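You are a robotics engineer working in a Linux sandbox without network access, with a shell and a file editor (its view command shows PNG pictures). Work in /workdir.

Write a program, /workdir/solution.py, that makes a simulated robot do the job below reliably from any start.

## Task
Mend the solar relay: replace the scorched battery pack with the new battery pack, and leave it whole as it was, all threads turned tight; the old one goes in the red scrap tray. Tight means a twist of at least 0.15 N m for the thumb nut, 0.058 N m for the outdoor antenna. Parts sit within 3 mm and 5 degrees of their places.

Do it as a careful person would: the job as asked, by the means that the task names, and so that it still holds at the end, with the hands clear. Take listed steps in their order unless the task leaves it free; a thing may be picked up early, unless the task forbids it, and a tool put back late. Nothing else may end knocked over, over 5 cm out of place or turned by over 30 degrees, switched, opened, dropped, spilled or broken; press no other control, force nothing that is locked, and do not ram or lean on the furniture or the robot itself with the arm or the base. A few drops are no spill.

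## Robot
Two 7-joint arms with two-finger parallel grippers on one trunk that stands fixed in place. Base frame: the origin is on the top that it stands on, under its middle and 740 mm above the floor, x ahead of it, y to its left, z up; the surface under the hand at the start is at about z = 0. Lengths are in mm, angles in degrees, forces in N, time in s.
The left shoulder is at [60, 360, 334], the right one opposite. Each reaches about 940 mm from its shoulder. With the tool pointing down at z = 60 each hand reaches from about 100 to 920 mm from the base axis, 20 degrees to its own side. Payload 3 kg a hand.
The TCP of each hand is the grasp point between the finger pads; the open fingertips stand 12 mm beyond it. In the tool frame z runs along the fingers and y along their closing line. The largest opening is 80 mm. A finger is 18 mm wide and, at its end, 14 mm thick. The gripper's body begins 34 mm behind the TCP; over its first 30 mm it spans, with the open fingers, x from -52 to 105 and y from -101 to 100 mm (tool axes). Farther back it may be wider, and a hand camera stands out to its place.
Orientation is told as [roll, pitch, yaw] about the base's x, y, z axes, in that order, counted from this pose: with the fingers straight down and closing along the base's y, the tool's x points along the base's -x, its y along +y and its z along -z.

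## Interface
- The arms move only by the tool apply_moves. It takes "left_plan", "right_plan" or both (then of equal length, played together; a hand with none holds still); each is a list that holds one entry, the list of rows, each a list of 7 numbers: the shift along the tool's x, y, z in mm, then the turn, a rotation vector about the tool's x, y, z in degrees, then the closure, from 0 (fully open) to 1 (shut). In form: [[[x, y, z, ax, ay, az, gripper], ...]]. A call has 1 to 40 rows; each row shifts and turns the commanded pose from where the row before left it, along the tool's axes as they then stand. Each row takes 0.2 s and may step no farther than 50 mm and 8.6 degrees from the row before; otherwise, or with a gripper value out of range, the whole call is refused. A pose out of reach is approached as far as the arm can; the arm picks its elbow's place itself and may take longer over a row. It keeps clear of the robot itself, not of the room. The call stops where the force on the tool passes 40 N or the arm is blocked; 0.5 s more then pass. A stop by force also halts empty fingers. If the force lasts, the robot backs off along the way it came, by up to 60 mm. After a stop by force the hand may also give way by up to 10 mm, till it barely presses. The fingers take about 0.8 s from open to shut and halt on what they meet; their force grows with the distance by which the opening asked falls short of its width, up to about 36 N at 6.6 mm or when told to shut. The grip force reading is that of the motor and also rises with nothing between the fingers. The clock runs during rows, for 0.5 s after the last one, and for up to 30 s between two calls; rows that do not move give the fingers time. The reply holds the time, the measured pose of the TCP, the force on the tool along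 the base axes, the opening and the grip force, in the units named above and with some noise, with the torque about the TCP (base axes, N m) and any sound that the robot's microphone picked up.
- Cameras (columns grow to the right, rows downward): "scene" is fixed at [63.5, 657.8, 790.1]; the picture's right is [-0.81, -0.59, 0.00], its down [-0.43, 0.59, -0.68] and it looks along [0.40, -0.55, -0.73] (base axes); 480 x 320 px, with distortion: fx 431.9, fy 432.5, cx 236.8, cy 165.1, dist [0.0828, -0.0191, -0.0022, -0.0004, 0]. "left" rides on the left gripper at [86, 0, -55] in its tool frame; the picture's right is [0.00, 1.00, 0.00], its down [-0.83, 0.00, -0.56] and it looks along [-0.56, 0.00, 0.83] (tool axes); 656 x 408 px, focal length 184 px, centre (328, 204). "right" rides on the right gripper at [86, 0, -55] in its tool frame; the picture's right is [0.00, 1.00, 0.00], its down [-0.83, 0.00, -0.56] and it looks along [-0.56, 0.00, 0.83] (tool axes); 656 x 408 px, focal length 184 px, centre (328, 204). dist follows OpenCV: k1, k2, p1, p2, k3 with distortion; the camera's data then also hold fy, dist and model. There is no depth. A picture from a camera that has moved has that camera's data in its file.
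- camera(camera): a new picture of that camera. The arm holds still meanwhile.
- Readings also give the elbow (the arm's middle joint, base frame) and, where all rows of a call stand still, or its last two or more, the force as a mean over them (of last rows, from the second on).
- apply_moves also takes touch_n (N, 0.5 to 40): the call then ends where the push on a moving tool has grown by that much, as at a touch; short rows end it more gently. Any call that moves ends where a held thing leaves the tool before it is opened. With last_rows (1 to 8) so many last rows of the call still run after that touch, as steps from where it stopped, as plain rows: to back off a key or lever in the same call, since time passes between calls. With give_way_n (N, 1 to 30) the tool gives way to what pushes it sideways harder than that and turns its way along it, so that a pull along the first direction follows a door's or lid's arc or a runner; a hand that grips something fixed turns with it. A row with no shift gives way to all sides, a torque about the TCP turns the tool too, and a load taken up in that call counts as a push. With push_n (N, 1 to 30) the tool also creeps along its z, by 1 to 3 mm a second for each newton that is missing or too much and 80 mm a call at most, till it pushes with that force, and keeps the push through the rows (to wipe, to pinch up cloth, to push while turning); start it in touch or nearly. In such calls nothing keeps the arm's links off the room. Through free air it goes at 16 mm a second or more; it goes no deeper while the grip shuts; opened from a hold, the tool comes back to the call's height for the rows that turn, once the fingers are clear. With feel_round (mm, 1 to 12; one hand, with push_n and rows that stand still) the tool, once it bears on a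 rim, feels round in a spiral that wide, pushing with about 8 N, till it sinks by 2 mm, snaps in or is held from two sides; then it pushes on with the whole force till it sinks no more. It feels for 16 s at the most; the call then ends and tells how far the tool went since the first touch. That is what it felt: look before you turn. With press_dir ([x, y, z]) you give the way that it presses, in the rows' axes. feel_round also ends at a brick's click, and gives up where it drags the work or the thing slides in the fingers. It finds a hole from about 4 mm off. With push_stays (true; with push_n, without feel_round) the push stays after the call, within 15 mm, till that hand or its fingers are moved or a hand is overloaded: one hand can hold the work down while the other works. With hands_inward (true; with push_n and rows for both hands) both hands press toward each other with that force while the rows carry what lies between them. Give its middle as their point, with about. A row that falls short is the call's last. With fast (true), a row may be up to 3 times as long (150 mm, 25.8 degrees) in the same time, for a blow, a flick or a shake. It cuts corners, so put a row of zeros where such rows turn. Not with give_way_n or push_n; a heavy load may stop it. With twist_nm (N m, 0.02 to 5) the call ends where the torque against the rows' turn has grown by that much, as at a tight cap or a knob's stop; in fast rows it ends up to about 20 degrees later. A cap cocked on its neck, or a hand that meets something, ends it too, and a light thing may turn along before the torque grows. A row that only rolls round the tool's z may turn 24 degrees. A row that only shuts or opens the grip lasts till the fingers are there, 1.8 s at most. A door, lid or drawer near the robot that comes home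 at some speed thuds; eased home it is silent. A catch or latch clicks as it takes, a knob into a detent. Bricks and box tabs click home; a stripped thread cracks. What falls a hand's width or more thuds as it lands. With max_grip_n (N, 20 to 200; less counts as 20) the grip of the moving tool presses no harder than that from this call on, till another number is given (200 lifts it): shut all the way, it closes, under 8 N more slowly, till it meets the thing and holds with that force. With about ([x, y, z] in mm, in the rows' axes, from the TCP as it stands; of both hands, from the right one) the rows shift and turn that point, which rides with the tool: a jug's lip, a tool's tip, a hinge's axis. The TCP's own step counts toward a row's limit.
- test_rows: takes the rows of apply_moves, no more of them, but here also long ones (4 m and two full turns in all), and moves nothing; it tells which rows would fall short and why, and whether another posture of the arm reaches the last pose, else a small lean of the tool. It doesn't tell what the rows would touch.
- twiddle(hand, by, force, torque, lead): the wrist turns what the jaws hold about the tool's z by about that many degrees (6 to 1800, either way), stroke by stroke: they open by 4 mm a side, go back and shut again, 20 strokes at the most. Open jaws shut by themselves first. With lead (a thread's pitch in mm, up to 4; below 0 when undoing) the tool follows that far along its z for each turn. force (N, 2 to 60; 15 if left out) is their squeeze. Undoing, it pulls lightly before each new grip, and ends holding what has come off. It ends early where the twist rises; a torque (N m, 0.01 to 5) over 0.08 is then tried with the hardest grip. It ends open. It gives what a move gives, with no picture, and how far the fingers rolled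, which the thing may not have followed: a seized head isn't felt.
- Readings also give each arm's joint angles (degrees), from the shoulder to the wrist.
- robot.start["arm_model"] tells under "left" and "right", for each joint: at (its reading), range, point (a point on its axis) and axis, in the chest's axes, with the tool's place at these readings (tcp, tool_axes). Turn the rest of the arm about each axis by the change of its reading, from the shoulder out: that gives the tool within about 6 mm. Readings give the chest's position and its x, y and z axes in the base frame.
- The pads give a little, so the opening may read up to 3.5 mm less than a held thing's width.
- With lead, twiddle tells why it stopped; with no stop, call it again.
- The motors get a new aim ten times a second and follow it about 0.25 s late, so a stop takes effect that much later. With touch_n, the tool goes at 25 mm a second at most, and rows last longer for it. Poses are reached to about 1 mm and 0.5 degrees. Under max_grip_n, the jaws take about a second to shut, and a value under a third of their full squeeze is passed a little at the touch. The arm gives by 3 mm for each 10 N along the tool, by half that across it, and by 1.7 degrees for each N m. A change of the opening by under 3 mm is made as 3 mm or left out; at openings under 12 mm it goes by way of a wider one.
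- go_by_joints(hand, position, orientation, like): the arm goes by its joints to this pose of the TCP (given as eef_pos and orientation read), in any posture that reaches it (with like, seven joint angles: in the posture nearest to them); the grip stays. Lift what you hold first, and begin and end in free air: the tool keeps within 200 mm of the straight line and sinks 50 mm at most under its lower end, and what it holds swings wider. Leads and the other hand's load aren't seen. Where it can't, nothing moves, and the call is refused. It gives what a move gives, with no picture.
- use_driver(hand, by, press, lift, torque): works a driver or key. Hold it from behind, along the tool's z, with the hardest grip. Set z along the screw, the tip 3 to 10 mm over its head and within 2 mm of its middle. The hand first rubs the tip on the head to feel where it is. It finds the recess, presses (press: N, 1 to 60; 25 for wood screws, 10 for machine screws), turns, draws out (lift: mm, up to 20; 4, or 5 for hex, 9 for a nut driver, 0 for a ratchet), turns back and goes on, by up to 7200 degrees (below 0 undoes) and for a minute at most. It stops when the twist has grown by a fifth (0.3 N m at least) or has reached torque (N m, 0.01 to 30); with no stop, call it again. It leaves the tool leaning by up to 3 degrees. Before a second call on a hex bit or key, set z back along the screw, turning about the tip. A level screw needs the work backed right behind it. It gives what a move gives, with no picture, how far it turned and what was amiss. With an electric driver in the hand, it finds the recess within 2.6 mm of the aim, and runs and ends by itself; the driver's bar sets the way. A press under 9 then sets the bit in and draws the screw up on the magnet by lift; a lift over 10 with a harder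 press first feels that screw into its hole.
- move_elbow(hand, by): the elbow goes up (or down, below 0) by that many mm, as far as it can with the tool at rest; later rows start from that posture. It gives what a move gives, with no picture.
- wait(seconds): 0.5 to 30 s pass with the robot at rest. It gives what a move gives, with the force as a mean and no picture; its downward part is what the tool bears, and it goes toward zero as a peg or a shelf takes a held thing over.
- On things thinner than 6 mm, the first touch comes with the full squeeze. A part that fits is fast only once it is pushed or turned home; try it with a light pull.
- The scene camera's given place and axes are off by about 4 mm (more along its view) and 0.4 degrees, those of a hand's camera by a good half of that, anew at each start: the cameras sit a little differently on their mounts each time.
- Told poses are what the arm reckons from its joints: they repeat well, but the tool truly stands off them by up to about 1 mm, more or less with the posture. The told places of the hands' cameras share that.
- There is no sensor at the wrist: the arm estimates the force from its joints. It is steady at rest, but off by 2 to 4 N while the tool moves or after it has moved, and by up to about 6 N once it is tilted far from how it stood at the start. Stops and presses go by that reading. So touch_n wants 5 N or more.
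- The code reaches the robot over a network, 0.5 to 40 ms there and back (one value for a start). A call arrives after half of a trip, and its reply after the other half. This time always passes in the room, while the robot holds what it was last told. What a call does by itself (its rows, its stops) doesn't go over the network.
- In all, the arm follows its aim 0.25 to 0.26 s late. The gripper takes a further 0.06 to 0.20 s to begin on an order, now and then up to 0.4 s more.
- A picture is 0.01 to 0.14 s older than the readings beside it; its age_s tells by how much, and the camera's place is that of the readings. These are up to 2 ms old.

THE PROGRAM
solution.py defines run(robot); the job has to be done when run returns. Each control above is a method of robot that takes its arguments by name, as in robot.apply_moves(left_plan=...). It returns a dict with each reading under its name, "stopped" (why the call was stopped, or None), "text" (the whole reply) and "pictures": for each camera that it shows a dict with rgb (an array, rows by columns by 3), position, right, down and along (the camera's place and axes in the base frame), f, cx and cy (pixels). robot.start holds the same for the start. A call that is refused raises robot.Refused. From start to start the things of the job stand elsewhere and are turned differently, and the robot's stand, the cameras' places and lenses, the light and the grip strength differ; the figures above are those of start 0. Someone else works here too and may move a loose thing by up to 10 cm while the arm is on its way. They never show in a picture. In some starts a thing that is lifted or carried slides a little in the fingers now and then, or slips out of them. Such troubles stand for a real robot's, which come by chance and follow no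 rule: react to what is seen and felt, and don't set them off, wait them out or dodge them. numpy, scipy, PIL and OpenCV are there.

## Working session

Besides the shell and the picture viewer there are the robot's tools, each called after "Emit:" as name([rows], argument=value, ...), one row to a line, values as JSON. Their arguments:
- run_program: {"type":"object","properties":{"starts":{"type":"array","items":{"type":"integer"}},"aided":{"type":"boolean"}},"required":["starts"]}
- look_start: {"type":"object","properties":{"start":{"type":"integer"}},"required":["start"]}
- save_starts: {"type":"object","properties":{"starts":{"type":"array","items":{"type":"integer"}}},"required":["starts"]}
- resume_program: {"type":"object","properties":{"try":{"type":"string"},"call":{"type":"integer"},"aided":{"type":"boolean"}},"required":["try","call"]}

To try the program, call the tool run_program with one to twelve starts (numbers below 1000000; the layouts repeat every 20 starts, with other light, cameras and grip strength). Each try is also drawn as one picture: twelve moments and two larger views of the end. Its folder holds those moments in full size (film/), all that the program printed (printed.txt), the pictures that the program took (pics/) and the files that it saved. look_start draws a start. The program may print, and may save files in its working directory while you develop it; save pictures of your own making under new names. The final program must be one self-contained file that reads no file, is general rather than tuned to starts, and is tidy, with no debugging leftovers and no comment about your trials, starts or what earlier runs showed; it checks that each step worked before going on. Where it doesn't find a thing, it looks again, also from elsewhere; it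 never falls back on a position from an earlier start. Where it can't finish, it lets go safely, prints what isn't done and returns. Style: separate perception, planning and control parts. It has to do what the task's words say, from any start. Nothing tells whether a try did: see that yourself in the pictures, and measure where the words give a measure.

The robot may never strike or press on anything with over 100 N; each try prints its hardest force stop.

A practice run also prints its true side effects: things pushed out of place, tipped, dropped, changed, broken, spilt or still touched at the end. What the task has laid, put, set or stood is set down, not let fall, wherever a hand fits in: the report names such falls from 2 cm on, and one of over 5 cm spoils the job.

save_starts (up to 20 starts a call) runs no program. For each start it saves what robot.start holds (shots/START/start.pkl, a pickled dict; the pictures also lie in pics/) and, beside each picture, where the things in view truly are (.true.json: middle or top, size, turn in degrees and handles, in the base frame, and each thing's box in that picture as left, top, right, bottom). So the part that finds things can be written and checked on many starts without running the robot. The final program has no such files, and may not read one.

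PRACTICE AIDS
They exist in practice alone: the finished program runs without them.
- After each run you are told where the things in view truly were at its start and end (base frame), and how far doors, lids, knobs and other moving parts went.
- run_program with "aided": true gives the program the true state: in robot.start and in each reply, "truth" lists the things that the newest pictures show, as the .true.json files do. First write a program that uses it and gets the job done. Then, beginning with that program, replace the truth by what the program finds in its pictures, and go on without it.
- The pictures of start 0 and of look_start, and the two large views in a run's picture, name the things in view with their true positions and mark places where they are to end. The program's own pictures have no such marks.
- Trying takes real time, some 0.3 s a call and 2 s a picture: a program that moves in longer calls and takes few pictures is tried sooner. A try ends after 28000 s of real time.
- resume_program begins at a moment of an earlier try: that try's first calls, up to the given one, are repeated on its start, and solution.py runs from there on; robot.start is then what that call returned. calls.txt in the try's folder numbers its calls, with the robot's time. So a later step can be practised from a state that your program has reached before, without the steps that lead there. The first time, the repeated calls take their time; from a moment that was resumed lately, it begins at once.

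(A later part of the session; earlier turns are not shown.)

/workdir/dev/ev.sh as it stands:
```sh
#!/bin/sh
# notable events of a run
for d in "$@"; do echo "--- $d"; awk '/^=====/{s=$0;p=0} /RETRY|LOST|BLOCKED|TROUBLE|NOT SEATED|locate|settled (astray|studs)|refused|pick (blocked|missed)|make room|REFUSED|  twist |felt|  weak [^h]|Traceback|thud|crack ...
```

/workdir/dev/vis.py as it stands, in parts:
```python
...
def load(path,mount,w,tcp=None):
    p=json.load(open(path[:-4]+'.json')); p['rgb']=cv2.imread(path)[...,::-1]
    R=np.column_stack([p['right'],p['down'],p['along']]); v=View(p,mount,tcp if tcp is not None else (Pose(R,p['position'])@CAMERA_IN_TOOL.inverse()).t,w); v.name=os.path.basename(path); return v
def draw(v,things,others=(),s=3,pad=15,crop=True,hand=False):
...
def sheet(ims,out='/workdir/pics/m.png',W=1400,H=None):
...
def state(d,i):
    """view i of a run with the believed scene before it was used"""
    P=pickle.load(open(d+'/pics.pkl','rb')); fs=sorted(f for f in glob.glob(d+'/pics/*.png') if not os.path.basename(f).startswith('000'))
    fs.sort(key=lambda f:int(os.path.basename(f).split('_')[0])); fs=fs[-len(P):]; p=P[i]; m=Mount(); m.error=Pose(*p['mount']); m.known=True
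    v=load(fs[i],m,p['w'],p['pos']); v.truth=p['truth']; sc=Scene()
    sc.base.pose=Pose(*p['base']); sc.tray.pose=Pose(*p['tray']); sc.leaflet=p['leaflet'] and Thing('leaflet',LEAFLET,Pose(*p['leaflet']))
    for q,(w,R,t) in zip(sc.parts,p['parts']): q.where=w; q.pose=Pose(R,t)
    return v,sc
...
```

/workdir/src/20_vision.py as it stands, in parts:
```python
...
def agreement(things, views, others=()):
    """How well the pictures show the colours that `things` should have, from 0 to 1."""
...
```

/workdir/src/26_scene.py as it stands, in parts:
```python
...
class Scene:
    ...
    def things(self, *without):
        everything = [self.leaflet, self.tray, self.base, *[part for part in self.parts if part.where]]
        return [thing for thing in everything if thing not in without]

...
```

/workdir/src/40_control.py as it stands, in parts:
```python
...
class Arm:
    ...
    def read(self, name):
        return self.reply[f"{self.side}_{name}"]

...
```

Emit:
run_program(starts=[2110,2111,2112,2113,2114,2115,2116,2117,2118,2119,2127,2128])

```text
start 2110: the program ran to its end; ended at 1012 s after 624 calls; force stops 0; side effects: none; picture: runs/051_start2110/film.png
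truly, at the start (base frame, mm): relay base middle [390.0, -63.0, 38.0], turned -175.0 degrees; solar cover middle [390.0, -63.0, 47.0], turned -175.0 degrees; new battery pack middle [344.0, 131.0, 10.0], turned -9.0 degrees; thumb nut middle [434.0, -59.0, 75.0], turned -175.0 degrees; thumb nut middle [346.0, -66.0, 75.0], turned -175.0 degrees; outdoor antenna middle [462.0, -83.0, 115.0], turned -175.0 degrees; red scrap tray top [408.0, -223.0, 4.0], turned -117.0 degrees; leaflet middle [649.0, 16.0, 133.0], turned -82.0 degrees; red scrap tray middle [408.0, -223.0, 12.0], turned -117.0 degrees
truly, at the end (base frame, mm): relay base middle [385.0, -64.0, 38.0], turned -176.0 degrees; solar cover middle [385.0, -64.0, 47.0], turned -176.0 degrees; thumb nut middle [429.0, -61.0, 75.0], turned 95.0 degrees; thumb nut middle [342.0, -67.0, 75.0], turned 108.0 degrees; outdoor antenna middle [457.0, -85.0, 115.0], turned -1.0 degrees; scorched battery pack middle [407.0, -224.0, 14.0], turned 63.0 degrees; red scrap tray top [408.0, -223.0, 4.0], turned -117.0 degrees
The relay is mended.

start 2111: the program ran to its end; ended at 874 s after 553 calls; force stops 0; side effects: none; picture: runs/051_start2111/film.png
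truly, at the start (base frame, mm): relay base middle [349.0, 88.0, 38.0], turned -99.0 degrees; solar cover middle [349.0, 88.0, 47.0], turned -99.0 degrees; new battery pack middle [430.0, 301.0, 10.0], turned 17.0 degrees; thumb nut middle [356.0, 132.0, 75.0], turned -99.0 degrees; thumb nut middle [342.0, 45.0, 75.0], turned -99.0 degrees; outdoor antenna middle [386.0, 153.0, 115.0], turned -99.0 degrees; red scrap tray top [408.0, -233.0, 4.0], turned -79.0 degrees; leaflet middle [663.0, 69.0, 133.0], turned -90.0 degrees; red scrap tray middle [408.0, -233.0, 12.0], turned -79.0 degrees
truly, at the end (base frame, mm): relay base middle [349.0, 90.0, 38.0], turned -98.0 degrees; solar cover middle [348.0, 91.0, 47.0], turned -97.0 degrees; new battery pack middle [349.0, 90.0, 20.0], turned -98.0 degrees; thumb nut middle [354.0, 134.0, 75.0], turned -155.0 degrees; thumb nut middle [343.0, 46.0, 75.0], turned -180.0 degrees; outdoor antenna middle [383.0, 156.0, 115.0], turned 117.0 degrees; scorched battery pack middle [408.0, -233.0, 14.0], turned -79.0 degrees; red scrap tray top [408.0, -233.0, 4.0], turned -79.0 degrees
The relay is mended.

start 2112: the program ran to its end; ended at 859 s after 523 calls; force stops 0; side effects: none; picture: runs/051_start2112/film.png
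truly, at the start (base frame, mm): relay base middle [280.0, 54.0, 38.0], turned -122.0 degrees; solar cover middle [280.0, 54.0, 47.0], turned -122.0 degrees; new battery pack middle [361.0, 225.0, 10.0], turned 145.0 degrees; thumb nut middle [304.0, 91.0, 75.0], turned -122.0 degrees; thumb nut middle [257.0, 17.0, 75.0], turned -122.0 degrees; outdoor antenna middle [339.0, 99.0, 115.0], turned -122.0 degrees; red scrap tray top [445.0, -264.0, 4.0], turned -105.0 degrees; leaflet middle [549.0, 72.0, 133.0], turned -95.0 degrees; red scrap tray middle [445.0, -264.0, 12.0], turned -105.0 degrees
truly, at the end (base frame, mm): relay base middle [277.0, 59.0, 38.0], turned -117.0 degrees; solar cover middle [277.0, 59.0, 47.0], turned -117.0 degrees; new battery pack middle [277.0, 59.0, 20.0], turned -117.0 degrees; thumb nut middle [297.0, 98.0, 75.0], turned 153.0 degrees; thumb nut middle [257.0, 19.0, 75.0], turned 151.0 degrees; outdoor antenna middle [332.0, 109.0, 115.0], turned 105.0 degrees; scorched battery pack middle [445.0, -263.0, 14.0], turned -105.0 degrees; red scrap tray top [445.0, -264.0, 4.0], turned -105.0 degrees
The relay is mended.

start 2113: the program ran to its end; ended at 905 s after 552 calls; force stops 0; side effects: none; picture: runs/051_start2113/film.png
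truly, at the start (base frame, mm): relay base middle [279.0, 93.0, 38.0], turned -136.0 degrees; solar cover middle [279.0, 93.0, 47.0], turned -136.0 degrees; new battery pack middle [290.0, 276.0, 10.0], turned 172.0 degrees; thumb nut middle [310.0, 123.0, 75.0], turned -136.0 degrees; thumb nut middle [247.0, 62.0, 75.0], turned -136.0 degrees; outdoor antenna middle [347.0, 123.0, 115.0], turned -136.0 degrees; red scrap tray top [341.0, -278.0, 4.0], turned -93.0 degrees; leaflet middle [569.0, -28.0, 133.0], turned -102.0 degrees; red scrap tray middle [341.0, -278.0, 12.0], turned -93.0 degrees
truly, at the end (base frame, mm): relay base middle [282.0, 92.0, 38.0], turned -138.0 degrees; solar cover middle [281.0, 92.0, 47.0], turned -138.0 degrees; new battery pack middle [282.0, 92.0, 20.0], turned -138.0 degrees; thumb nut middle [314.0, 121.0, 75.0], turned 165.0 degrees; outdoor antenna middle [351.0, 120.0, 115.0], turned 86.0 degrees
The relay is mended.

start 2114: the program ran to its end; ended at 870 s after 537 calls; force stops 0; side effects: none; picture: runs/051_start2114/film.png
truly, at the start (base frame, mm): relay base middle [365.0, 67.0, 38.0], turned -93.0 degrees; solar cover middle [365.0, 67.0, 47.0], turned -93.0 degrees; new battery pack middle [432.0, 249.0, 10.0], turned 156.0 degrees; thumb nut middle [367.0, 111.0, 75.0], turned -93.0 degrees; thumb nut middle [362.0, 23.0, 75.0], turned -93.0 degrees; outdoor antenna middle [395.0, 135.0, 115.0], turned -93.0 degrees; leaflet middle [657.0, -48.0, 133.0], turned -96.0 degrees; red scrap tray middle [324.0, -364.0, 12.0], turned -79.0 degrees
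truly, at the end (base frame, mm): relay base middle [361.0, 71.0, 38.0], turned -96.0 degrees; solar cover middle [360.0, 71.0, 47.0], turned -96.0 degrees; thumb nut middle [366.0, 114.0, 75.0], turned -156.0 degrees; thumb nut middle [356.0, 27.0, 75.0], turned -176.0 degrees; outdoor antenna middle [394.0, 137.0, 115.0], turned 153.0 degrees; scorched battery pack middle [320.0, -346.0, 14.0], turned -79.0 degrees
The relay is mended.

start 2115: the program ran to its end; ended at 924 s after 588 calls; force stops 0; side effects: none; picture: runs/051_start2115/film.png
truly, at the start (base frame, mm): relay base middle [319.0, 29.0, 38.0], turned -82.0 degrees; solar cover middle [319.0, 29.0, 47.0], turned -82.0 degrees; new battery pack middle [445.0, 34.0, 10.0], turned 46.0 degrees; thumb nut middle [312.0, 73.0, 75.0], turned -82.0 degrees; thumb nut middle [325.0, -14.0, 75.0], turned -82.0 degrees; outdoor antenna middle [334.0, 102.0, 115.0], turned -82.0 degrees; red scrap tray top [533.0, -307.0, 4.0], turned -121.0 degrees; red scrap tray middle [533.0, -307.0, 12.0], turned -121.0 degrees; leaflet middle [610.0, 44.0, 133.0], turned -92.0 degrees
truly, at the end (base frame, mm): relay base middle [319.0, 29.0, 38.0], turned -82.0 degrees; solar cover middle [320.0, 28.0, 47.0], turned -82.0 degrees; new battery pack middle [319.0, 29.0, 20.0], turned -82.0 degrees; thumb nut middle [313.0, 72.0, 75.0], turned -174.0 degrees; thumb nut middle [325.0, -15.0, 75.0], turned -117.0 degrees; outdoor antenna middle [335.0, 102.0, 115.0], turned 139.0 degrees; scorched battery pack middle [534.0, -305.0, 14.0], turned 89.0 degrees; red scrap tray top [533.0, -307.0, 4.0], turned -121.0 degrees
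The relay is mended.

start 2116: the program ran to its end; ended at 876 s after 531 calls; force stops 0; side effects: none; picture: runs/051_start2116/film.png
truly, at the start (base frame, mm): relay base middle [380.0, -44.0, 38.0], turned -36.0 degrees; solar cover middle [380.0, -44.0, 47.0], turned -36.0 degrees; new battery pack middle [400.0, 130.0, 10.0], turned -150.0 degrees; thumb nut middle [344.0, -18.0, 75.0], turned -36.0 degrees; thumb nut middle [416.0, -70.0, 75.0], turned -36.0 degrees; outdoor antenna middle [338.0, 18.0, 115.0], turned -36.0 degrees; red scrap tray top [387.0, -317.0, 4.0], turned -94.0 degrees; leaflet middle [609.0, 32.0, 133.0], turned -87.0 degrees; red scrap tray middle [387.0, -317.0, 12.0], turned -94.0 degrees
truly, at the end (base frame, mm): relay base middle [380.0, -40.0, 38.0], turned -39.0 degrees; solar cover middle [380.0, -40.0, 47.0], turned -39.0 degrees; thumb nut middle [346.0, -12.0, 75.0], turned -94.0 degrees; thumb nut middle [414.0, -68.0, 75.0], turned -116.0 degrees; outdoor antenna middle [342.0, 25.0, 115.0], turned -165.0 degrees; scorched battery pack middle [387.0, -318.0, 14.0], turned -94.0 degrees; red scrap tray top [387.0, -317.0, 4.0], turned -94.0 degrees
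The relay is mended.

start 2117: the program ran to its end; ended at 920 s after 573 calls; force stops 0; side effects: none; picture: runs/051_start2117/film.png
truly, at the start (base frame, mm): relay base middle [230.0, 84.0, 38.0], turned -177.0 degrees; solar cover middle [230.0, 84.0, 47.0], turned -177.0 degrees; new battery pack middle [349.0, 268.0, 10.0], turned 113.0 degrees; thumb nut middle [274.0, 87.0, 75.0], turned -177.0 degrees; thumb nut middle [186.0, 82.0, 75.0], turned -177.0 degrees; outdoor antenna middle [301.0, 62.0, 115.0], turned -177.0 degrees; red scrap tray top [313.0, -301.0, 4.0], turned -90.0 degrees; leaflet middle [612.0, 149.0, 133.0], turned -92.0 degrees
truly, at the end (base frame, mm): relay base middle [235.0, 87.0, 38.0], turned -177.0 degrees; solar cover middle [236.0, 88.0, 47.0], turned -177.0 degrees; new battery pack middle [235.0, 87.0, 20.0], turned -176.0 degrees; outdoor antenna middle [307.0, 65.0, 115.0], turned -32.0 degrees
The relay is mended.

start 2118: the program ran to its end; ended at 900 s after 545 calls; force stops 0; side effects: none; picture: runs/051_start2118/film.png
truly, at the start (base frame, mm): relay base middle [256.0, 120.0, 38.0], turned -137.0 degrees; solar cover middle [256.0, 120.0, 47.0], turned -137.0 degrees; new battery pack middle [419.0, 260.0, 10.0], turned -118.0 degrees; thumb nut middle [289.0, 150.0, 75.0], turned -137.0 degrees; thumb nut middle [224.0, 90.0, 75.0], turned -137.0 degrees; outdoor antenna middle [325.0, 149.0, 115.0], turned -137.0 degrees; red scrap tray top [291.0, -342.0, 4.0], turned -60.0 degrees; leaflet middle [553.0, -23.0, 133.0], turned -102.0 degrees
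truly, at the end (base frame, mm): relay base middle [258.0, 121.0, 38.0], turned -133.0 degrees; solar cover middle [259.0, 121.0, 47.0], turned -133.0 degrees; new battery pack middle [258.0, 121.0, 20.0], turned -133.0 degrees; thumb nut middle [289.0, 152.0, 75.0], turned -113.0 degrees; thumb nut middle [228.0, 89.0, 75.0], turned 131.0 degrees; outdoor antenna middle [325.0, 153.0, 115.0], turned 83.0 degrees; scorched battery pack middle [308.0, -362.0, 14.0], turned 148.0 degrees
The relay is mended.

start 2119: the program ran to its end; ended at 877 s after 538 calls; force stops 0; side effects: none; picture: runs/051_start2119/film.png
truly, at the start (base frame, mm): relay base middle [284.0, -34.0, 38.0], turned -114.0 degrees; solar cover middle [284.0, -34.0, 47.0], turned -114.0 degrees; new battery pack middle [147.0, 80.0, 10.0], turned -9.0 degrees; thumb nut middle [302.0, 6.0, 75.0], turned -114.0 degrees; thumb nut middle [267.0, -74.0, 75.0], turned -114.0 degrees; outdoor antenna middle [337.0, 20.0, 115.0], turned -114.0 degrees; red scrap tray top [480.0, -237.0, 4.0], turned -120.0 degrees; leaflet middle [559.0, 94.0, 133.0], turned -96.0 degrees; red scrap tray middle [480.0, -237.0, 12.0], turned -120.0 degrees
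truly, at the end (base frame, mm): relay base middle [287.0, -35.0, 38.0], turned -115.0 degrees; solar cover middle [287.0, -35.0, 47.0], turned -115.0 degrees; thumb nut middle [305.0, 5.0, 75.0], turned 168.0 degrees; thumb nut middle [268.0, -75.0, 75.0], turned -180.0 degrees; outdoor antenna middle [340.0, 18.0, 115.0], turned 24.0 degrees; scorched battery pack middle [481.0, -235.0, 14.0], turned -120.0 degrees; red scrap tray top [480.0, -237.0, 4.0], turned -120.0 degrees
The relay is mended.

start 2127: the program ran to its end; ended at 898 s after 558 calls; force stops 0; side effects: none; picture: runs/051_start2127/film.png
truly, at the start (base frame, mm): relay base middle [262.0, -135.0, 38.0], turned -112.0 degrees; solar cover middle [262.0, -135.0, 47.0], turned -112.0 degrees; new battery pack middle [338.0, 163.0, 10.0], turned 31.0 degrees; thumb nut middle [279.0, -94.0, 75.0], turned -112.0 degrees; thumb nut middle [246.0, -176.0, 75.0], turned -112.0 degrees; outdoor antenna middle [312.0, -80.0, 115.0], turned -112.0 degrees; red scrap tray top [227.0, -377.0, 4.0], turned -103.0 degrees; leaflet middle [559.0, -13.0, 133.0], turned -90.0 degrees; red scrap tray middle [227.0, -377.0, 12.0], turned -103.0 degrees
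truly, at the end (base frame, mm): relay base middle [259.0, -128.0, 38.0], turned -114.0 degrees; solar cover middle [259.0, -128.0, 47.0], turned -114.0 degrees; thumb nut middle [277.0, -88.0, 75.0], turned 170.0 degrees; thumb nut middle [241.0, -168.0, 75.0], turned 158.0 degrees; outdoor antenna middle [312.0, -75.0, 115.0], turned 114.0 degrees; scorched battery pack middle [230.0, -373.0, 14.0], turned -133.0 degrees; red scrap tray top [227.0, -377.0, 4.0], turned -103.0 degrees
The relay is mended.

start 2128: the program ran to its end; ended at 2116 s after 776 calls; force stops 0; side effects: none; picture: runs/051_start2128/film.png
truly, at the start (base frame, mm): relay base middle [386.0, 166.0, 38.0], turned -85.0 degrees; solar cover middle [386.0, 166.0, 47.0], turned -85.0 degrees; new battery pack middle [303.0, 365.0, 10.0], turned 140.0 degrees; thumb nut middle [382.0, 210.0, 75.0], turned -85.0 degrees; thumb nut middle [389.0, 122.0, 75.0], turned -85.0 degrees; outdoor antenna middle [406.0, 238.0, 115.0], turned -85.0 degrees; red scrap tray top [362.0, -110.0, 4.0], turned -106.0 degrees; leaflet middle [597.0, 183.0, 133.0], turned -80.0 degrees; red scrap tray middle [362.0, -110.0, 12.0], turned -106.0 degrees
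truly, at the end (base frame, mm): relay base middle [385.0, 166.0, 38.0], turned -85.0 degrees; battery clamp middle [475.0, -91.0, 8.0], turned -100.0 degrees; short sleeve middle [268.0, 243.0, 7.0], turned 29.0 degrees; radio board middle [236.0, -60.0, 6.0], turned -100.0 degrees; solar cover middle [156.0, 147.0, 37.0], turned -80.0 degrees; new battery pack middle [303.0, 365.0, 10.0], turned 140.0 degrees; thumb nut middle [428.0, 3.0, 8.0], turned 156.0 degrees; thumb nut middle [267.0, 67.0, 8.0], turned 118.0 degrees; outdoor antenna middle [252.0, 163.0, 48.0], turned 113.0 degrees; scorched battery pack middle [460.0, -236.0, 19.0], turned 80.0 degrees; red scrap tray top [362.0, -110.0, 4.0], turned -106.0 degrees
Not done: the old pack is not to be found; the antenna is not known to be fitted; the thumb nut is not known to be fitted; the thumb nut is not known to be fitted; the cover is not known to be fitted; the board is not known to be fitted; the sleeve is not known to be fitted; the sleeve is not known to be fitted; the clamp is not known to be fitted; the old pack is not in the tray; the new pack is not known to be fitted
```

```bash
cd /workdir; dev/ev.sh runs/051_* | grep -v "twist\|^=====.*relay call" | cut -c1-140; awk '/^===== 9 /,0' runs/051_start2128/log.txt | grep -v gap | grep -v "^#.* test $\|^#.* ap .* J [-0-9]* [-0-9]*$" | cut -c1-200 | head -70
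```

```text
--- runs/051_start2110
===== 9 old pack tray call 252 t 391
  weak old pack 0.47
LOST new pack a part has slipped out
   locate new pack q 0.79 e 0.94 n 150 moved [-8.7, 24.1, -28.2] 2.2 tilt 0.0
   locate new pack q 0.79 e 0.91 n 150 moved [0.5, -0.3, 0.0] -0.8 tilt 0.0
LOST board a part has slipped out
  weak relay 0.28
   locate board q 0.8 e 0.94 n 150 moved [0.1, -0.4, -39.2] -0.1 tilt 0.4
  settled studs [388.7, -61.8, 48.0] 0.42
   locate board q 0.83 e 0.93 n 150 moved [0.1, -0.1, 0.1] -0.1 tilt 0.2
  settled studs [388.8, -61.9, 48.2] 0.18
LOST thumb nut a part has slipped out
   locate thumb nut q 0.73 e 0.81 n 150 moved [-31.8, 20.5, -77.0] -3.0 tilt 0.0
   locate thumb nut q 0.78 e 0.87 n 150 moved [0.3, -0.1, 0.1] 16.4 tilt 0.4
--- runs/051_start2111
--- runs/051_start2112
--- runs/051_start2113
  weak sleeve 0.0
RETRY the sleeve has been moved
  weak sleeve 0.15
RETRY the sleeve has been moved
--- runs/051_start2114
--- runs/051_start2115
===== 9 old pack tray call 246 t 371
RETRY the old pack does not come down where it should
--- runs/051_start2116
===== 9 old pack tray call 250 t 390
  weak old pack 0.48
--- runs/051_start2117
===== 9 old pack tray call 247 t 381
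  weak old pack 0.44
--- runs/051_start2118
--- runs/051_start2119
--- runs/051_start2127
===== 9 old pack tray call 251 t 384
   way refused
RETRY the arm finds no way
--- runs/051_start2128
===== 9 old pack tray call 247 t 376
LOST old pack a part has slipped out
   locate old pack q 0.5 e 0.84 n 150 moved [-1.2, 45.6, -6.3] -9.5 tilt 89.7
  settled astray [392.2, 92.5, 46.0] 89.66
   locate old pack q 0.37 e 0.7 n 150 moved [-4.9, 19.2, -2.5] -0.4 tilt 89.9
  settled astray [387.2, 111.7, 43.6] 89.85
   locate old pack q 0.4 e 0.69 n 150 moved [-0.1, 0.1, 0.1] -0.0 tilt 89.7
  settled astray [387.1, 111.7, 43.7] 89.66
   locate old pack q 0.37 e 0.68 n 150 moved [0.4, 0.1, -0.0] -21.6 tilt 89.9
  settled astray [387.5, 111.9, 43.7] 89.91
RETRY the old pack has been moved
   locate old pack q 0.39 e 0.69 n 150 moved [-0.7, -0.3, 0.1] -23.4 tilt 89.4
  settled astray [386.9, 111.6, 43.8] 89.4
   locate old pack q 0.36 e 0.66 n 150 moved [0.6, 0.1, 0.0] -1.4 tilt 90.0
  settled astray [387.5, 111.7, 43.8] 90.03
RETRY the old pack has been moved
   locate old pack q 0.41 e 0.73 n 150 moved [-0.4, -0.1, -0.2] -0.0 tilt 89.7
  settled astray [387.1, 111.6, 43.6] 89.7
   locate old pack q 0.35 e 0.67 n 150 moved [0.5, -0.1, 0.2] -21.7 tilt 90.0
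  settled astray [387.6, 111.5, 43.8] 90.0
RETRY the old pack has been moved
   locate old pack q 0.38 e 0.68 n 150 moved [-0.1, 0.3, 0.0] -13.5 tilt 89.6
  settled astray [387.5, 111.8, 43.8] 89.6
   locate old pack q 0.38 e 0.72 n 150 moved [0.0, 0.1, -0.0] 0.0 tilt 90.0
===== 9 old pack tray call 247 t 376
  plan pick relay True [386.0, 167.0, 33.4, 95.1, -0.0, 0.0] 0 37.4
#250 pic 46
   follow relay q 0.81 e 0.91 n 100 moved [-0.3, -0.2, -0.0] 0.0 tilt 0.0
#252 ap r 383.6 385.9 167.0 32.8 | -0.1 -0.2 95.0 F 0.2 0.8 0.2 T -0.23 w 54.1 J 1 -36 touch=7
#253 pic 47
   follow relay q 0.74 e 0.8 n 100 moved [0.3, 0.0, -0.0] -0.1 tilt 0.0
#255 ap r 387.5 385.5 166.9 111.3 | 0.0 0.0 95.0 F -0.1 1.2 -2.3 T -0.15 w 37.4 J 0 -36 heard: pop
  plan put tray [362.3, -109.6, 27.4, 73.7, -0.0, 0.0] 0.0
#257 ap r 389.2 393.4 46.9 75.7 | 0.1 -0.1 86.4 F -0.9 1.2 -0.9 T -0.11 w 0.0 J -1 -37 stopped in row 6 (right hand): the held thing left the tool; the commanded pose is now the measured one
LOST old pack a part has slipped out
#262 pic 48
#265 pic 49
#268 pic 50
   follow relay q 0.68 e 0.81 n 150 moved [-0.6, -0.1, 0.0] -0.0 tilt 0.0
   follow tray q 0.68 e 0.74 n 150 moved [0.6, 0.3, -0.0] 0.2 tilt 0.0
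   follow antenna q 0.86 e 0.99 n 100 moved [-0.3, -0.2, -0.0] 9.7 tilt 0.0
   follow thumb nut q 0.82 e 0.89 n 150 moved [-0.3, -0.0, 0.0] 1.3 tilt 0.0
   follow thumb nut q 0.82 e 0.9 n 150 moved [-0.1, 0.7, 0.0] 2.1 tilt 0.0
   follow board q 0.87 e 1.0 n 150 moved [0.5, 0.3, -0.0] -0.0 tilt 0.0
   follow sleeve q 0.78 e 0.93 n 150 moved [-0.1, 0.4, 0.0] 1.6 tilt 0.0
   follow clamp q 0.83 e 0.85 n 150 moved [0.4, 1.1, -0.0] -0.0 tilt 0.0
  cands 0.50@[389, 102, 46]t90 0.50@[389, 102, 46]t90 0.49@[389, 102, 46]t90 0.49@[389, 102, 46]t90
   locate old pack q 0.5 e 0.84 n 150 moved [-1.2, 45.6, -6.3] -9.5 tilt 89.7
  settled astray [392.2, 92.5, 46.0] 89.66
#271 pic 51
#274 pic 52
#277 pic 53
  cands 0.37@[390, 102, 44]t90 0.36@[390, 102, 44]t90 0.36@[390, 102, 44]t90 0.36@[390, 102, 44]t90
   locate old pack q 0.37 e 0.7 n 150 moved [-4.9, 19.2, -2.5] -0.4 tilt 89.9
  settled astray [387.2, 111.7, 43.6] 89.85
  plan pick astray True [390.7, 98.9, 48.1, 105.3, 0.0, -35.9] 233.0 37.4
#280 pic 54
   follow old pack q 0.17 e 0.58 n 100 moved [0.2, 0.1, 0.0] 0.3 tilt 89.9
#281 mo r 478.9 397.7 73.5 98.6 | 0.1 -36.1 105.3 F -0.3 0.4 -2.1 T -0.28 w 48.1 J 23 -125 by=200 right hand out of reach, approached as far as the arm can: row 1
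#284 pic 55
#287 pic 56
#290 pic 57
   follow relay q 0.78 e 0.85 n 150 moved [0.0, 0.1, 0.0] 0.0 tilt 0.0
   follow antenna q 0.92 e 0.99 n 150 moved [-0.2, 0.1, -0.0] 2.9 tilt 0.0
   follow thumb nut q 0.73 e 0.83 n 150 moved [0.2, -0.0, 0.0] 2.8 tilt 0.0
   follow thumb nut q 0.83 e 0.92 n 150 moved [-0.0, 0.1, 0.0] 5.2 tilt 0.0
   follow cover q 0.74 e 0.85 n 117 moved [-0.6, -0.6, -0.0] 0.1 tilt 0.0
   follow sleeve q 0.7 e 0.93 n 100 moved [-0.3, -0.3, -0.0] -2.2 tilt 0.0
   follow sleeve q 0.81 e 0.88 n 150 moved [-0.1, 0.2, -0.0] -1.1 tilt 0.0
  cands 0.40@[390, 102, 44]t90 0.40@[390, 102, 44]t90 0.38@[390, 102, 44]t90 0.35@[389, 103, 44]t90
   locate old pack q 0.4 e 0.69 n 150 moved [-0.1, 0.1, 0.1] -0.0 tilt 89.7
  settled astray [387.1, 111.7, 43.7] 89.66
#293 pic 58
#296 pic 59
#299 pic 60
  cands 0.37@[390, 102, 44]t90 0.37@[390, 102, 44]t90 0.36@[390, 103, 44]t90 0.36@[390, 103, 44]t90
   locate old pack q 0.37 e 0.68 n 150 moved [0.4, 0.1, -0.0] -21.6 tilt 89.9
  settled astray [387.5, 111.9, 43.7] 89.91
RETRY the old pack has been moved
  plan pick astray True [391.0, 99.1, 48.1, 105.4, 0.2, -35.9] 233.0 37.4
#302 pic 61
   follow old pack q 0.16 e 0.59 n 100 moved [0.3, -0.3, -0.0] 0.3 tilt 89.9
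#303 mo r 565.3 398.3 73.9 98.4 | -0.1 -36.1 105.6 F 0.5 0.7 -2.1 T -0.21 w 48.1 J 18 -126 by=200 right hand out of reach, approached as far as the arm can: row 1
#306 pic 62
#309 pic 63
#312 pic 64
   follow relay q 0.78 e 0.84 n 150 moved [-0.0, 0.1, 0.0] 0.0 tilt 0.0
   follow antenna q 0.88 e 0.97 n 121 moved [0.3, -0.1, -0.0] -1.8 tilt 0.0
   follow thumb nut q 0.75 e 0.84 n 150 moved [-0.1, 0.2, 0.0] 1.3 tilt 0.0
   follow thumb nut q 0.86 e 0.93 n 150 moved [-0.1, 0.1, 0.0] -0.4 tilt 0.0
   follow cover q 0.73 e 0.86 n 100 moved [0.1, -0.0, -0.0] -0.1 tilt 0.0
   follow sleeve q 0.76 e 0.96 n 100 moved [0.1, -0.1, 0.0] -0.1 tilt 0.0
   follow sleeve q 0.7 e 0.87 n 150 moved [-0.0, -0.0, -0.0] -4.5 tilt 0.0
   follow clamp q 0.86 e 0.89 n 100 moved [0.1, 0.1, -0.0] 0.1 tilt 0.0
```

```bash
cd /workdir; awk '/^===== 9 /,0' runs/051_start2128/log.txt | grep "plan\|RETRY\|LOST\|settled\|locate\|old pack q\|TROUBLE\|in hand\|touch [TF]" | cut -c1-110 | awk '{k=$1 $2 $3; print}' | tail -42; cat > /tmp/a.py <<'E'
exec(open('/workdir/dev/vis.py').read())
ims=[]; d='runs/051_start2128'
n=len(pickle.load(open(d+'/pics.pkl','rb'))); print(n)
for i in (54,55,56,57,58,59):
    v,sc=state(d,i); c=sc.old_pack
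    print(i,agreement([c],[v],sc.things(c)))
    ims.append(draw(v,[c],sc.things(c),s=3,pad=15))
sheet(ims,W=1400,H=420)
E
python3 /tmp/a.py
```

```text
  plan pick astray True [458.0, -234.7, 26.4, -10.1, -0.0, -24.0] 251.0 67.6
   follow old pack q 0.24 e 0.68 n 100 moved [-0.6, -0.2, 0.0] -0.3 tilt 90.0
   locate old pack q 0.4 e 0.76 n 150 moved [-0.2, 0.3, 0.2] 1.1 tilt 90.1
  settled astray [471.1, -236.7, 18.6] 90.0
   locate old pack q 0.3 e 0.61 n 150 moved [0.4, -0.3, 0.2] -1.0 tilt 91.2
   locate old pack q 0.52 e 0.96 n 100 moved [-18.8, 5.4, 1.8] 0.0 tilt 90.4
  settled astray [452.3, -231.3, 18.6] 90.0
   locate old pack q 0.32 e 0.66 n 150 moved [18.8, -5.5, -0.0] 7.2 tilt 90.0
  settled astray [471.1, -236.9, 18.6] 90.0
RETRY the old pack has been moved
  plan pick astray True [453.1, -233.8, 26.0, -9.8, -0.0, -30.0] 291.0 67.6
   follow old pack q 0.23 e 0.72 n 100 moved [0.1, -0.1, 0.0] 0.4 tilt 90.0
   locate old pack q 0.42 e 0.77 n 150 moved [0.1, 0.0, 0.6] 0.5 tilt 90.6
  settled astray [471.3, -236.8, 18.6] 90.0
   locate old pack q 0.32 e 0.66 n 150 moved [-0.2, -0.0, -0.5] -0.5 tilt 89.5
  settled astray [471.0, -236.8, 18.6] 90.0
RETRY the old pack has been moved
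  plan pick astray True [457.8, -234.5, 26.4, -9.8, -0.0, -24.0] 251.0 67.6
   follow old pack q 0.24 e 0.69 n 100 moved [-0.2, -0.2, -0.0] -0.6 tilt 90.0
   locate old pack q 0.42 e 0.75 n 150 moved [0.2, -0.0, 0.3] 0.5 tilt 90.5
  settled astray [471.2, -236.9, 18.6] 90.0
   locate old pack q 0.28 e 0.62 n 150 moved [-0.0, -0.1, 0.0] 10.2 tilt 90.0
   locate old pack q 0.51 e 0.95 n 100 moved [-18.7, 4.8, 1.2] -0.0 tilt 90.2
  settled astray [452.6, -232.1, 18.6] 90.0
   locate old pack q 0.3 e 0.64 n 150 moved [18.4, -4.8, -0.4] 0.1 tilt 89.6
  settled astray [471.0, -236.9, 18.6] 90.0
RETRY the old pack has been moved
  plan pick astray True [453.9, -234.0, 24.3, -9.6, -0.0, -30.0] 279.0 67.6
   follow old pack q 0.24 e 0.73 n 100 moved [-0.5, -0.2, -0.0] 0.1 tilt 90.0
   locate old pack q 0.42 e 0.76 n 150 moved [0.2, 0.1, -0.8] 0.5 tilt 90.0
  settled astray [471.2, -236.8, 18.6] 90.0
   locate old pack q 0.3 e 0.63 n 150 moved [0.2, -0.3, -0.2] 2.5 tilt 90.3
   locate old pack q 0.5 e 0.95 n 100 moved [-18.6, 4.5, 0.9] 0.0 tilt 90.6
  settled astray [452.5, -232.3, 18.6] 90.0
   locate old pack q 0.3 e 0.65 n 150 moved [18.6, -4.6, -0.0] 7.4 tilt 90.0
   locate old pack q 0.11 e 0.33 n 150 moved [-285.8, 493.2, 13.8] -18.7 tilt 90.6
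   locate old pack q 0.25 e 0.39 n 150 moved [11.8, -5.9, 1.4] -6.5 tilt 180.0
   locate old pack q 0.2 e 0.52 n 100 moved [-54.0, 211.5, 24.0] 2.7 tilt 141.9
   locate old pack q 0.67 e 0.96 n 150 moved [18.5, -5.2, 0.5] 0.0 tilt 90.8
  settled astray [471.0, -237.5, 18.6] 90.0
   locate old pack q 0.29 e 0.64 n 150 moved [0.4, 0.3, 0.2] 6.4 tilt 90.6
TROUBLE the old pack is not to be found
204
54 0.29152101098393707
55 0.644311451858435
56 0.6908932503106561
57 0.5729759451638439
58 0.64591617949843
59 0.5756361238468771
```

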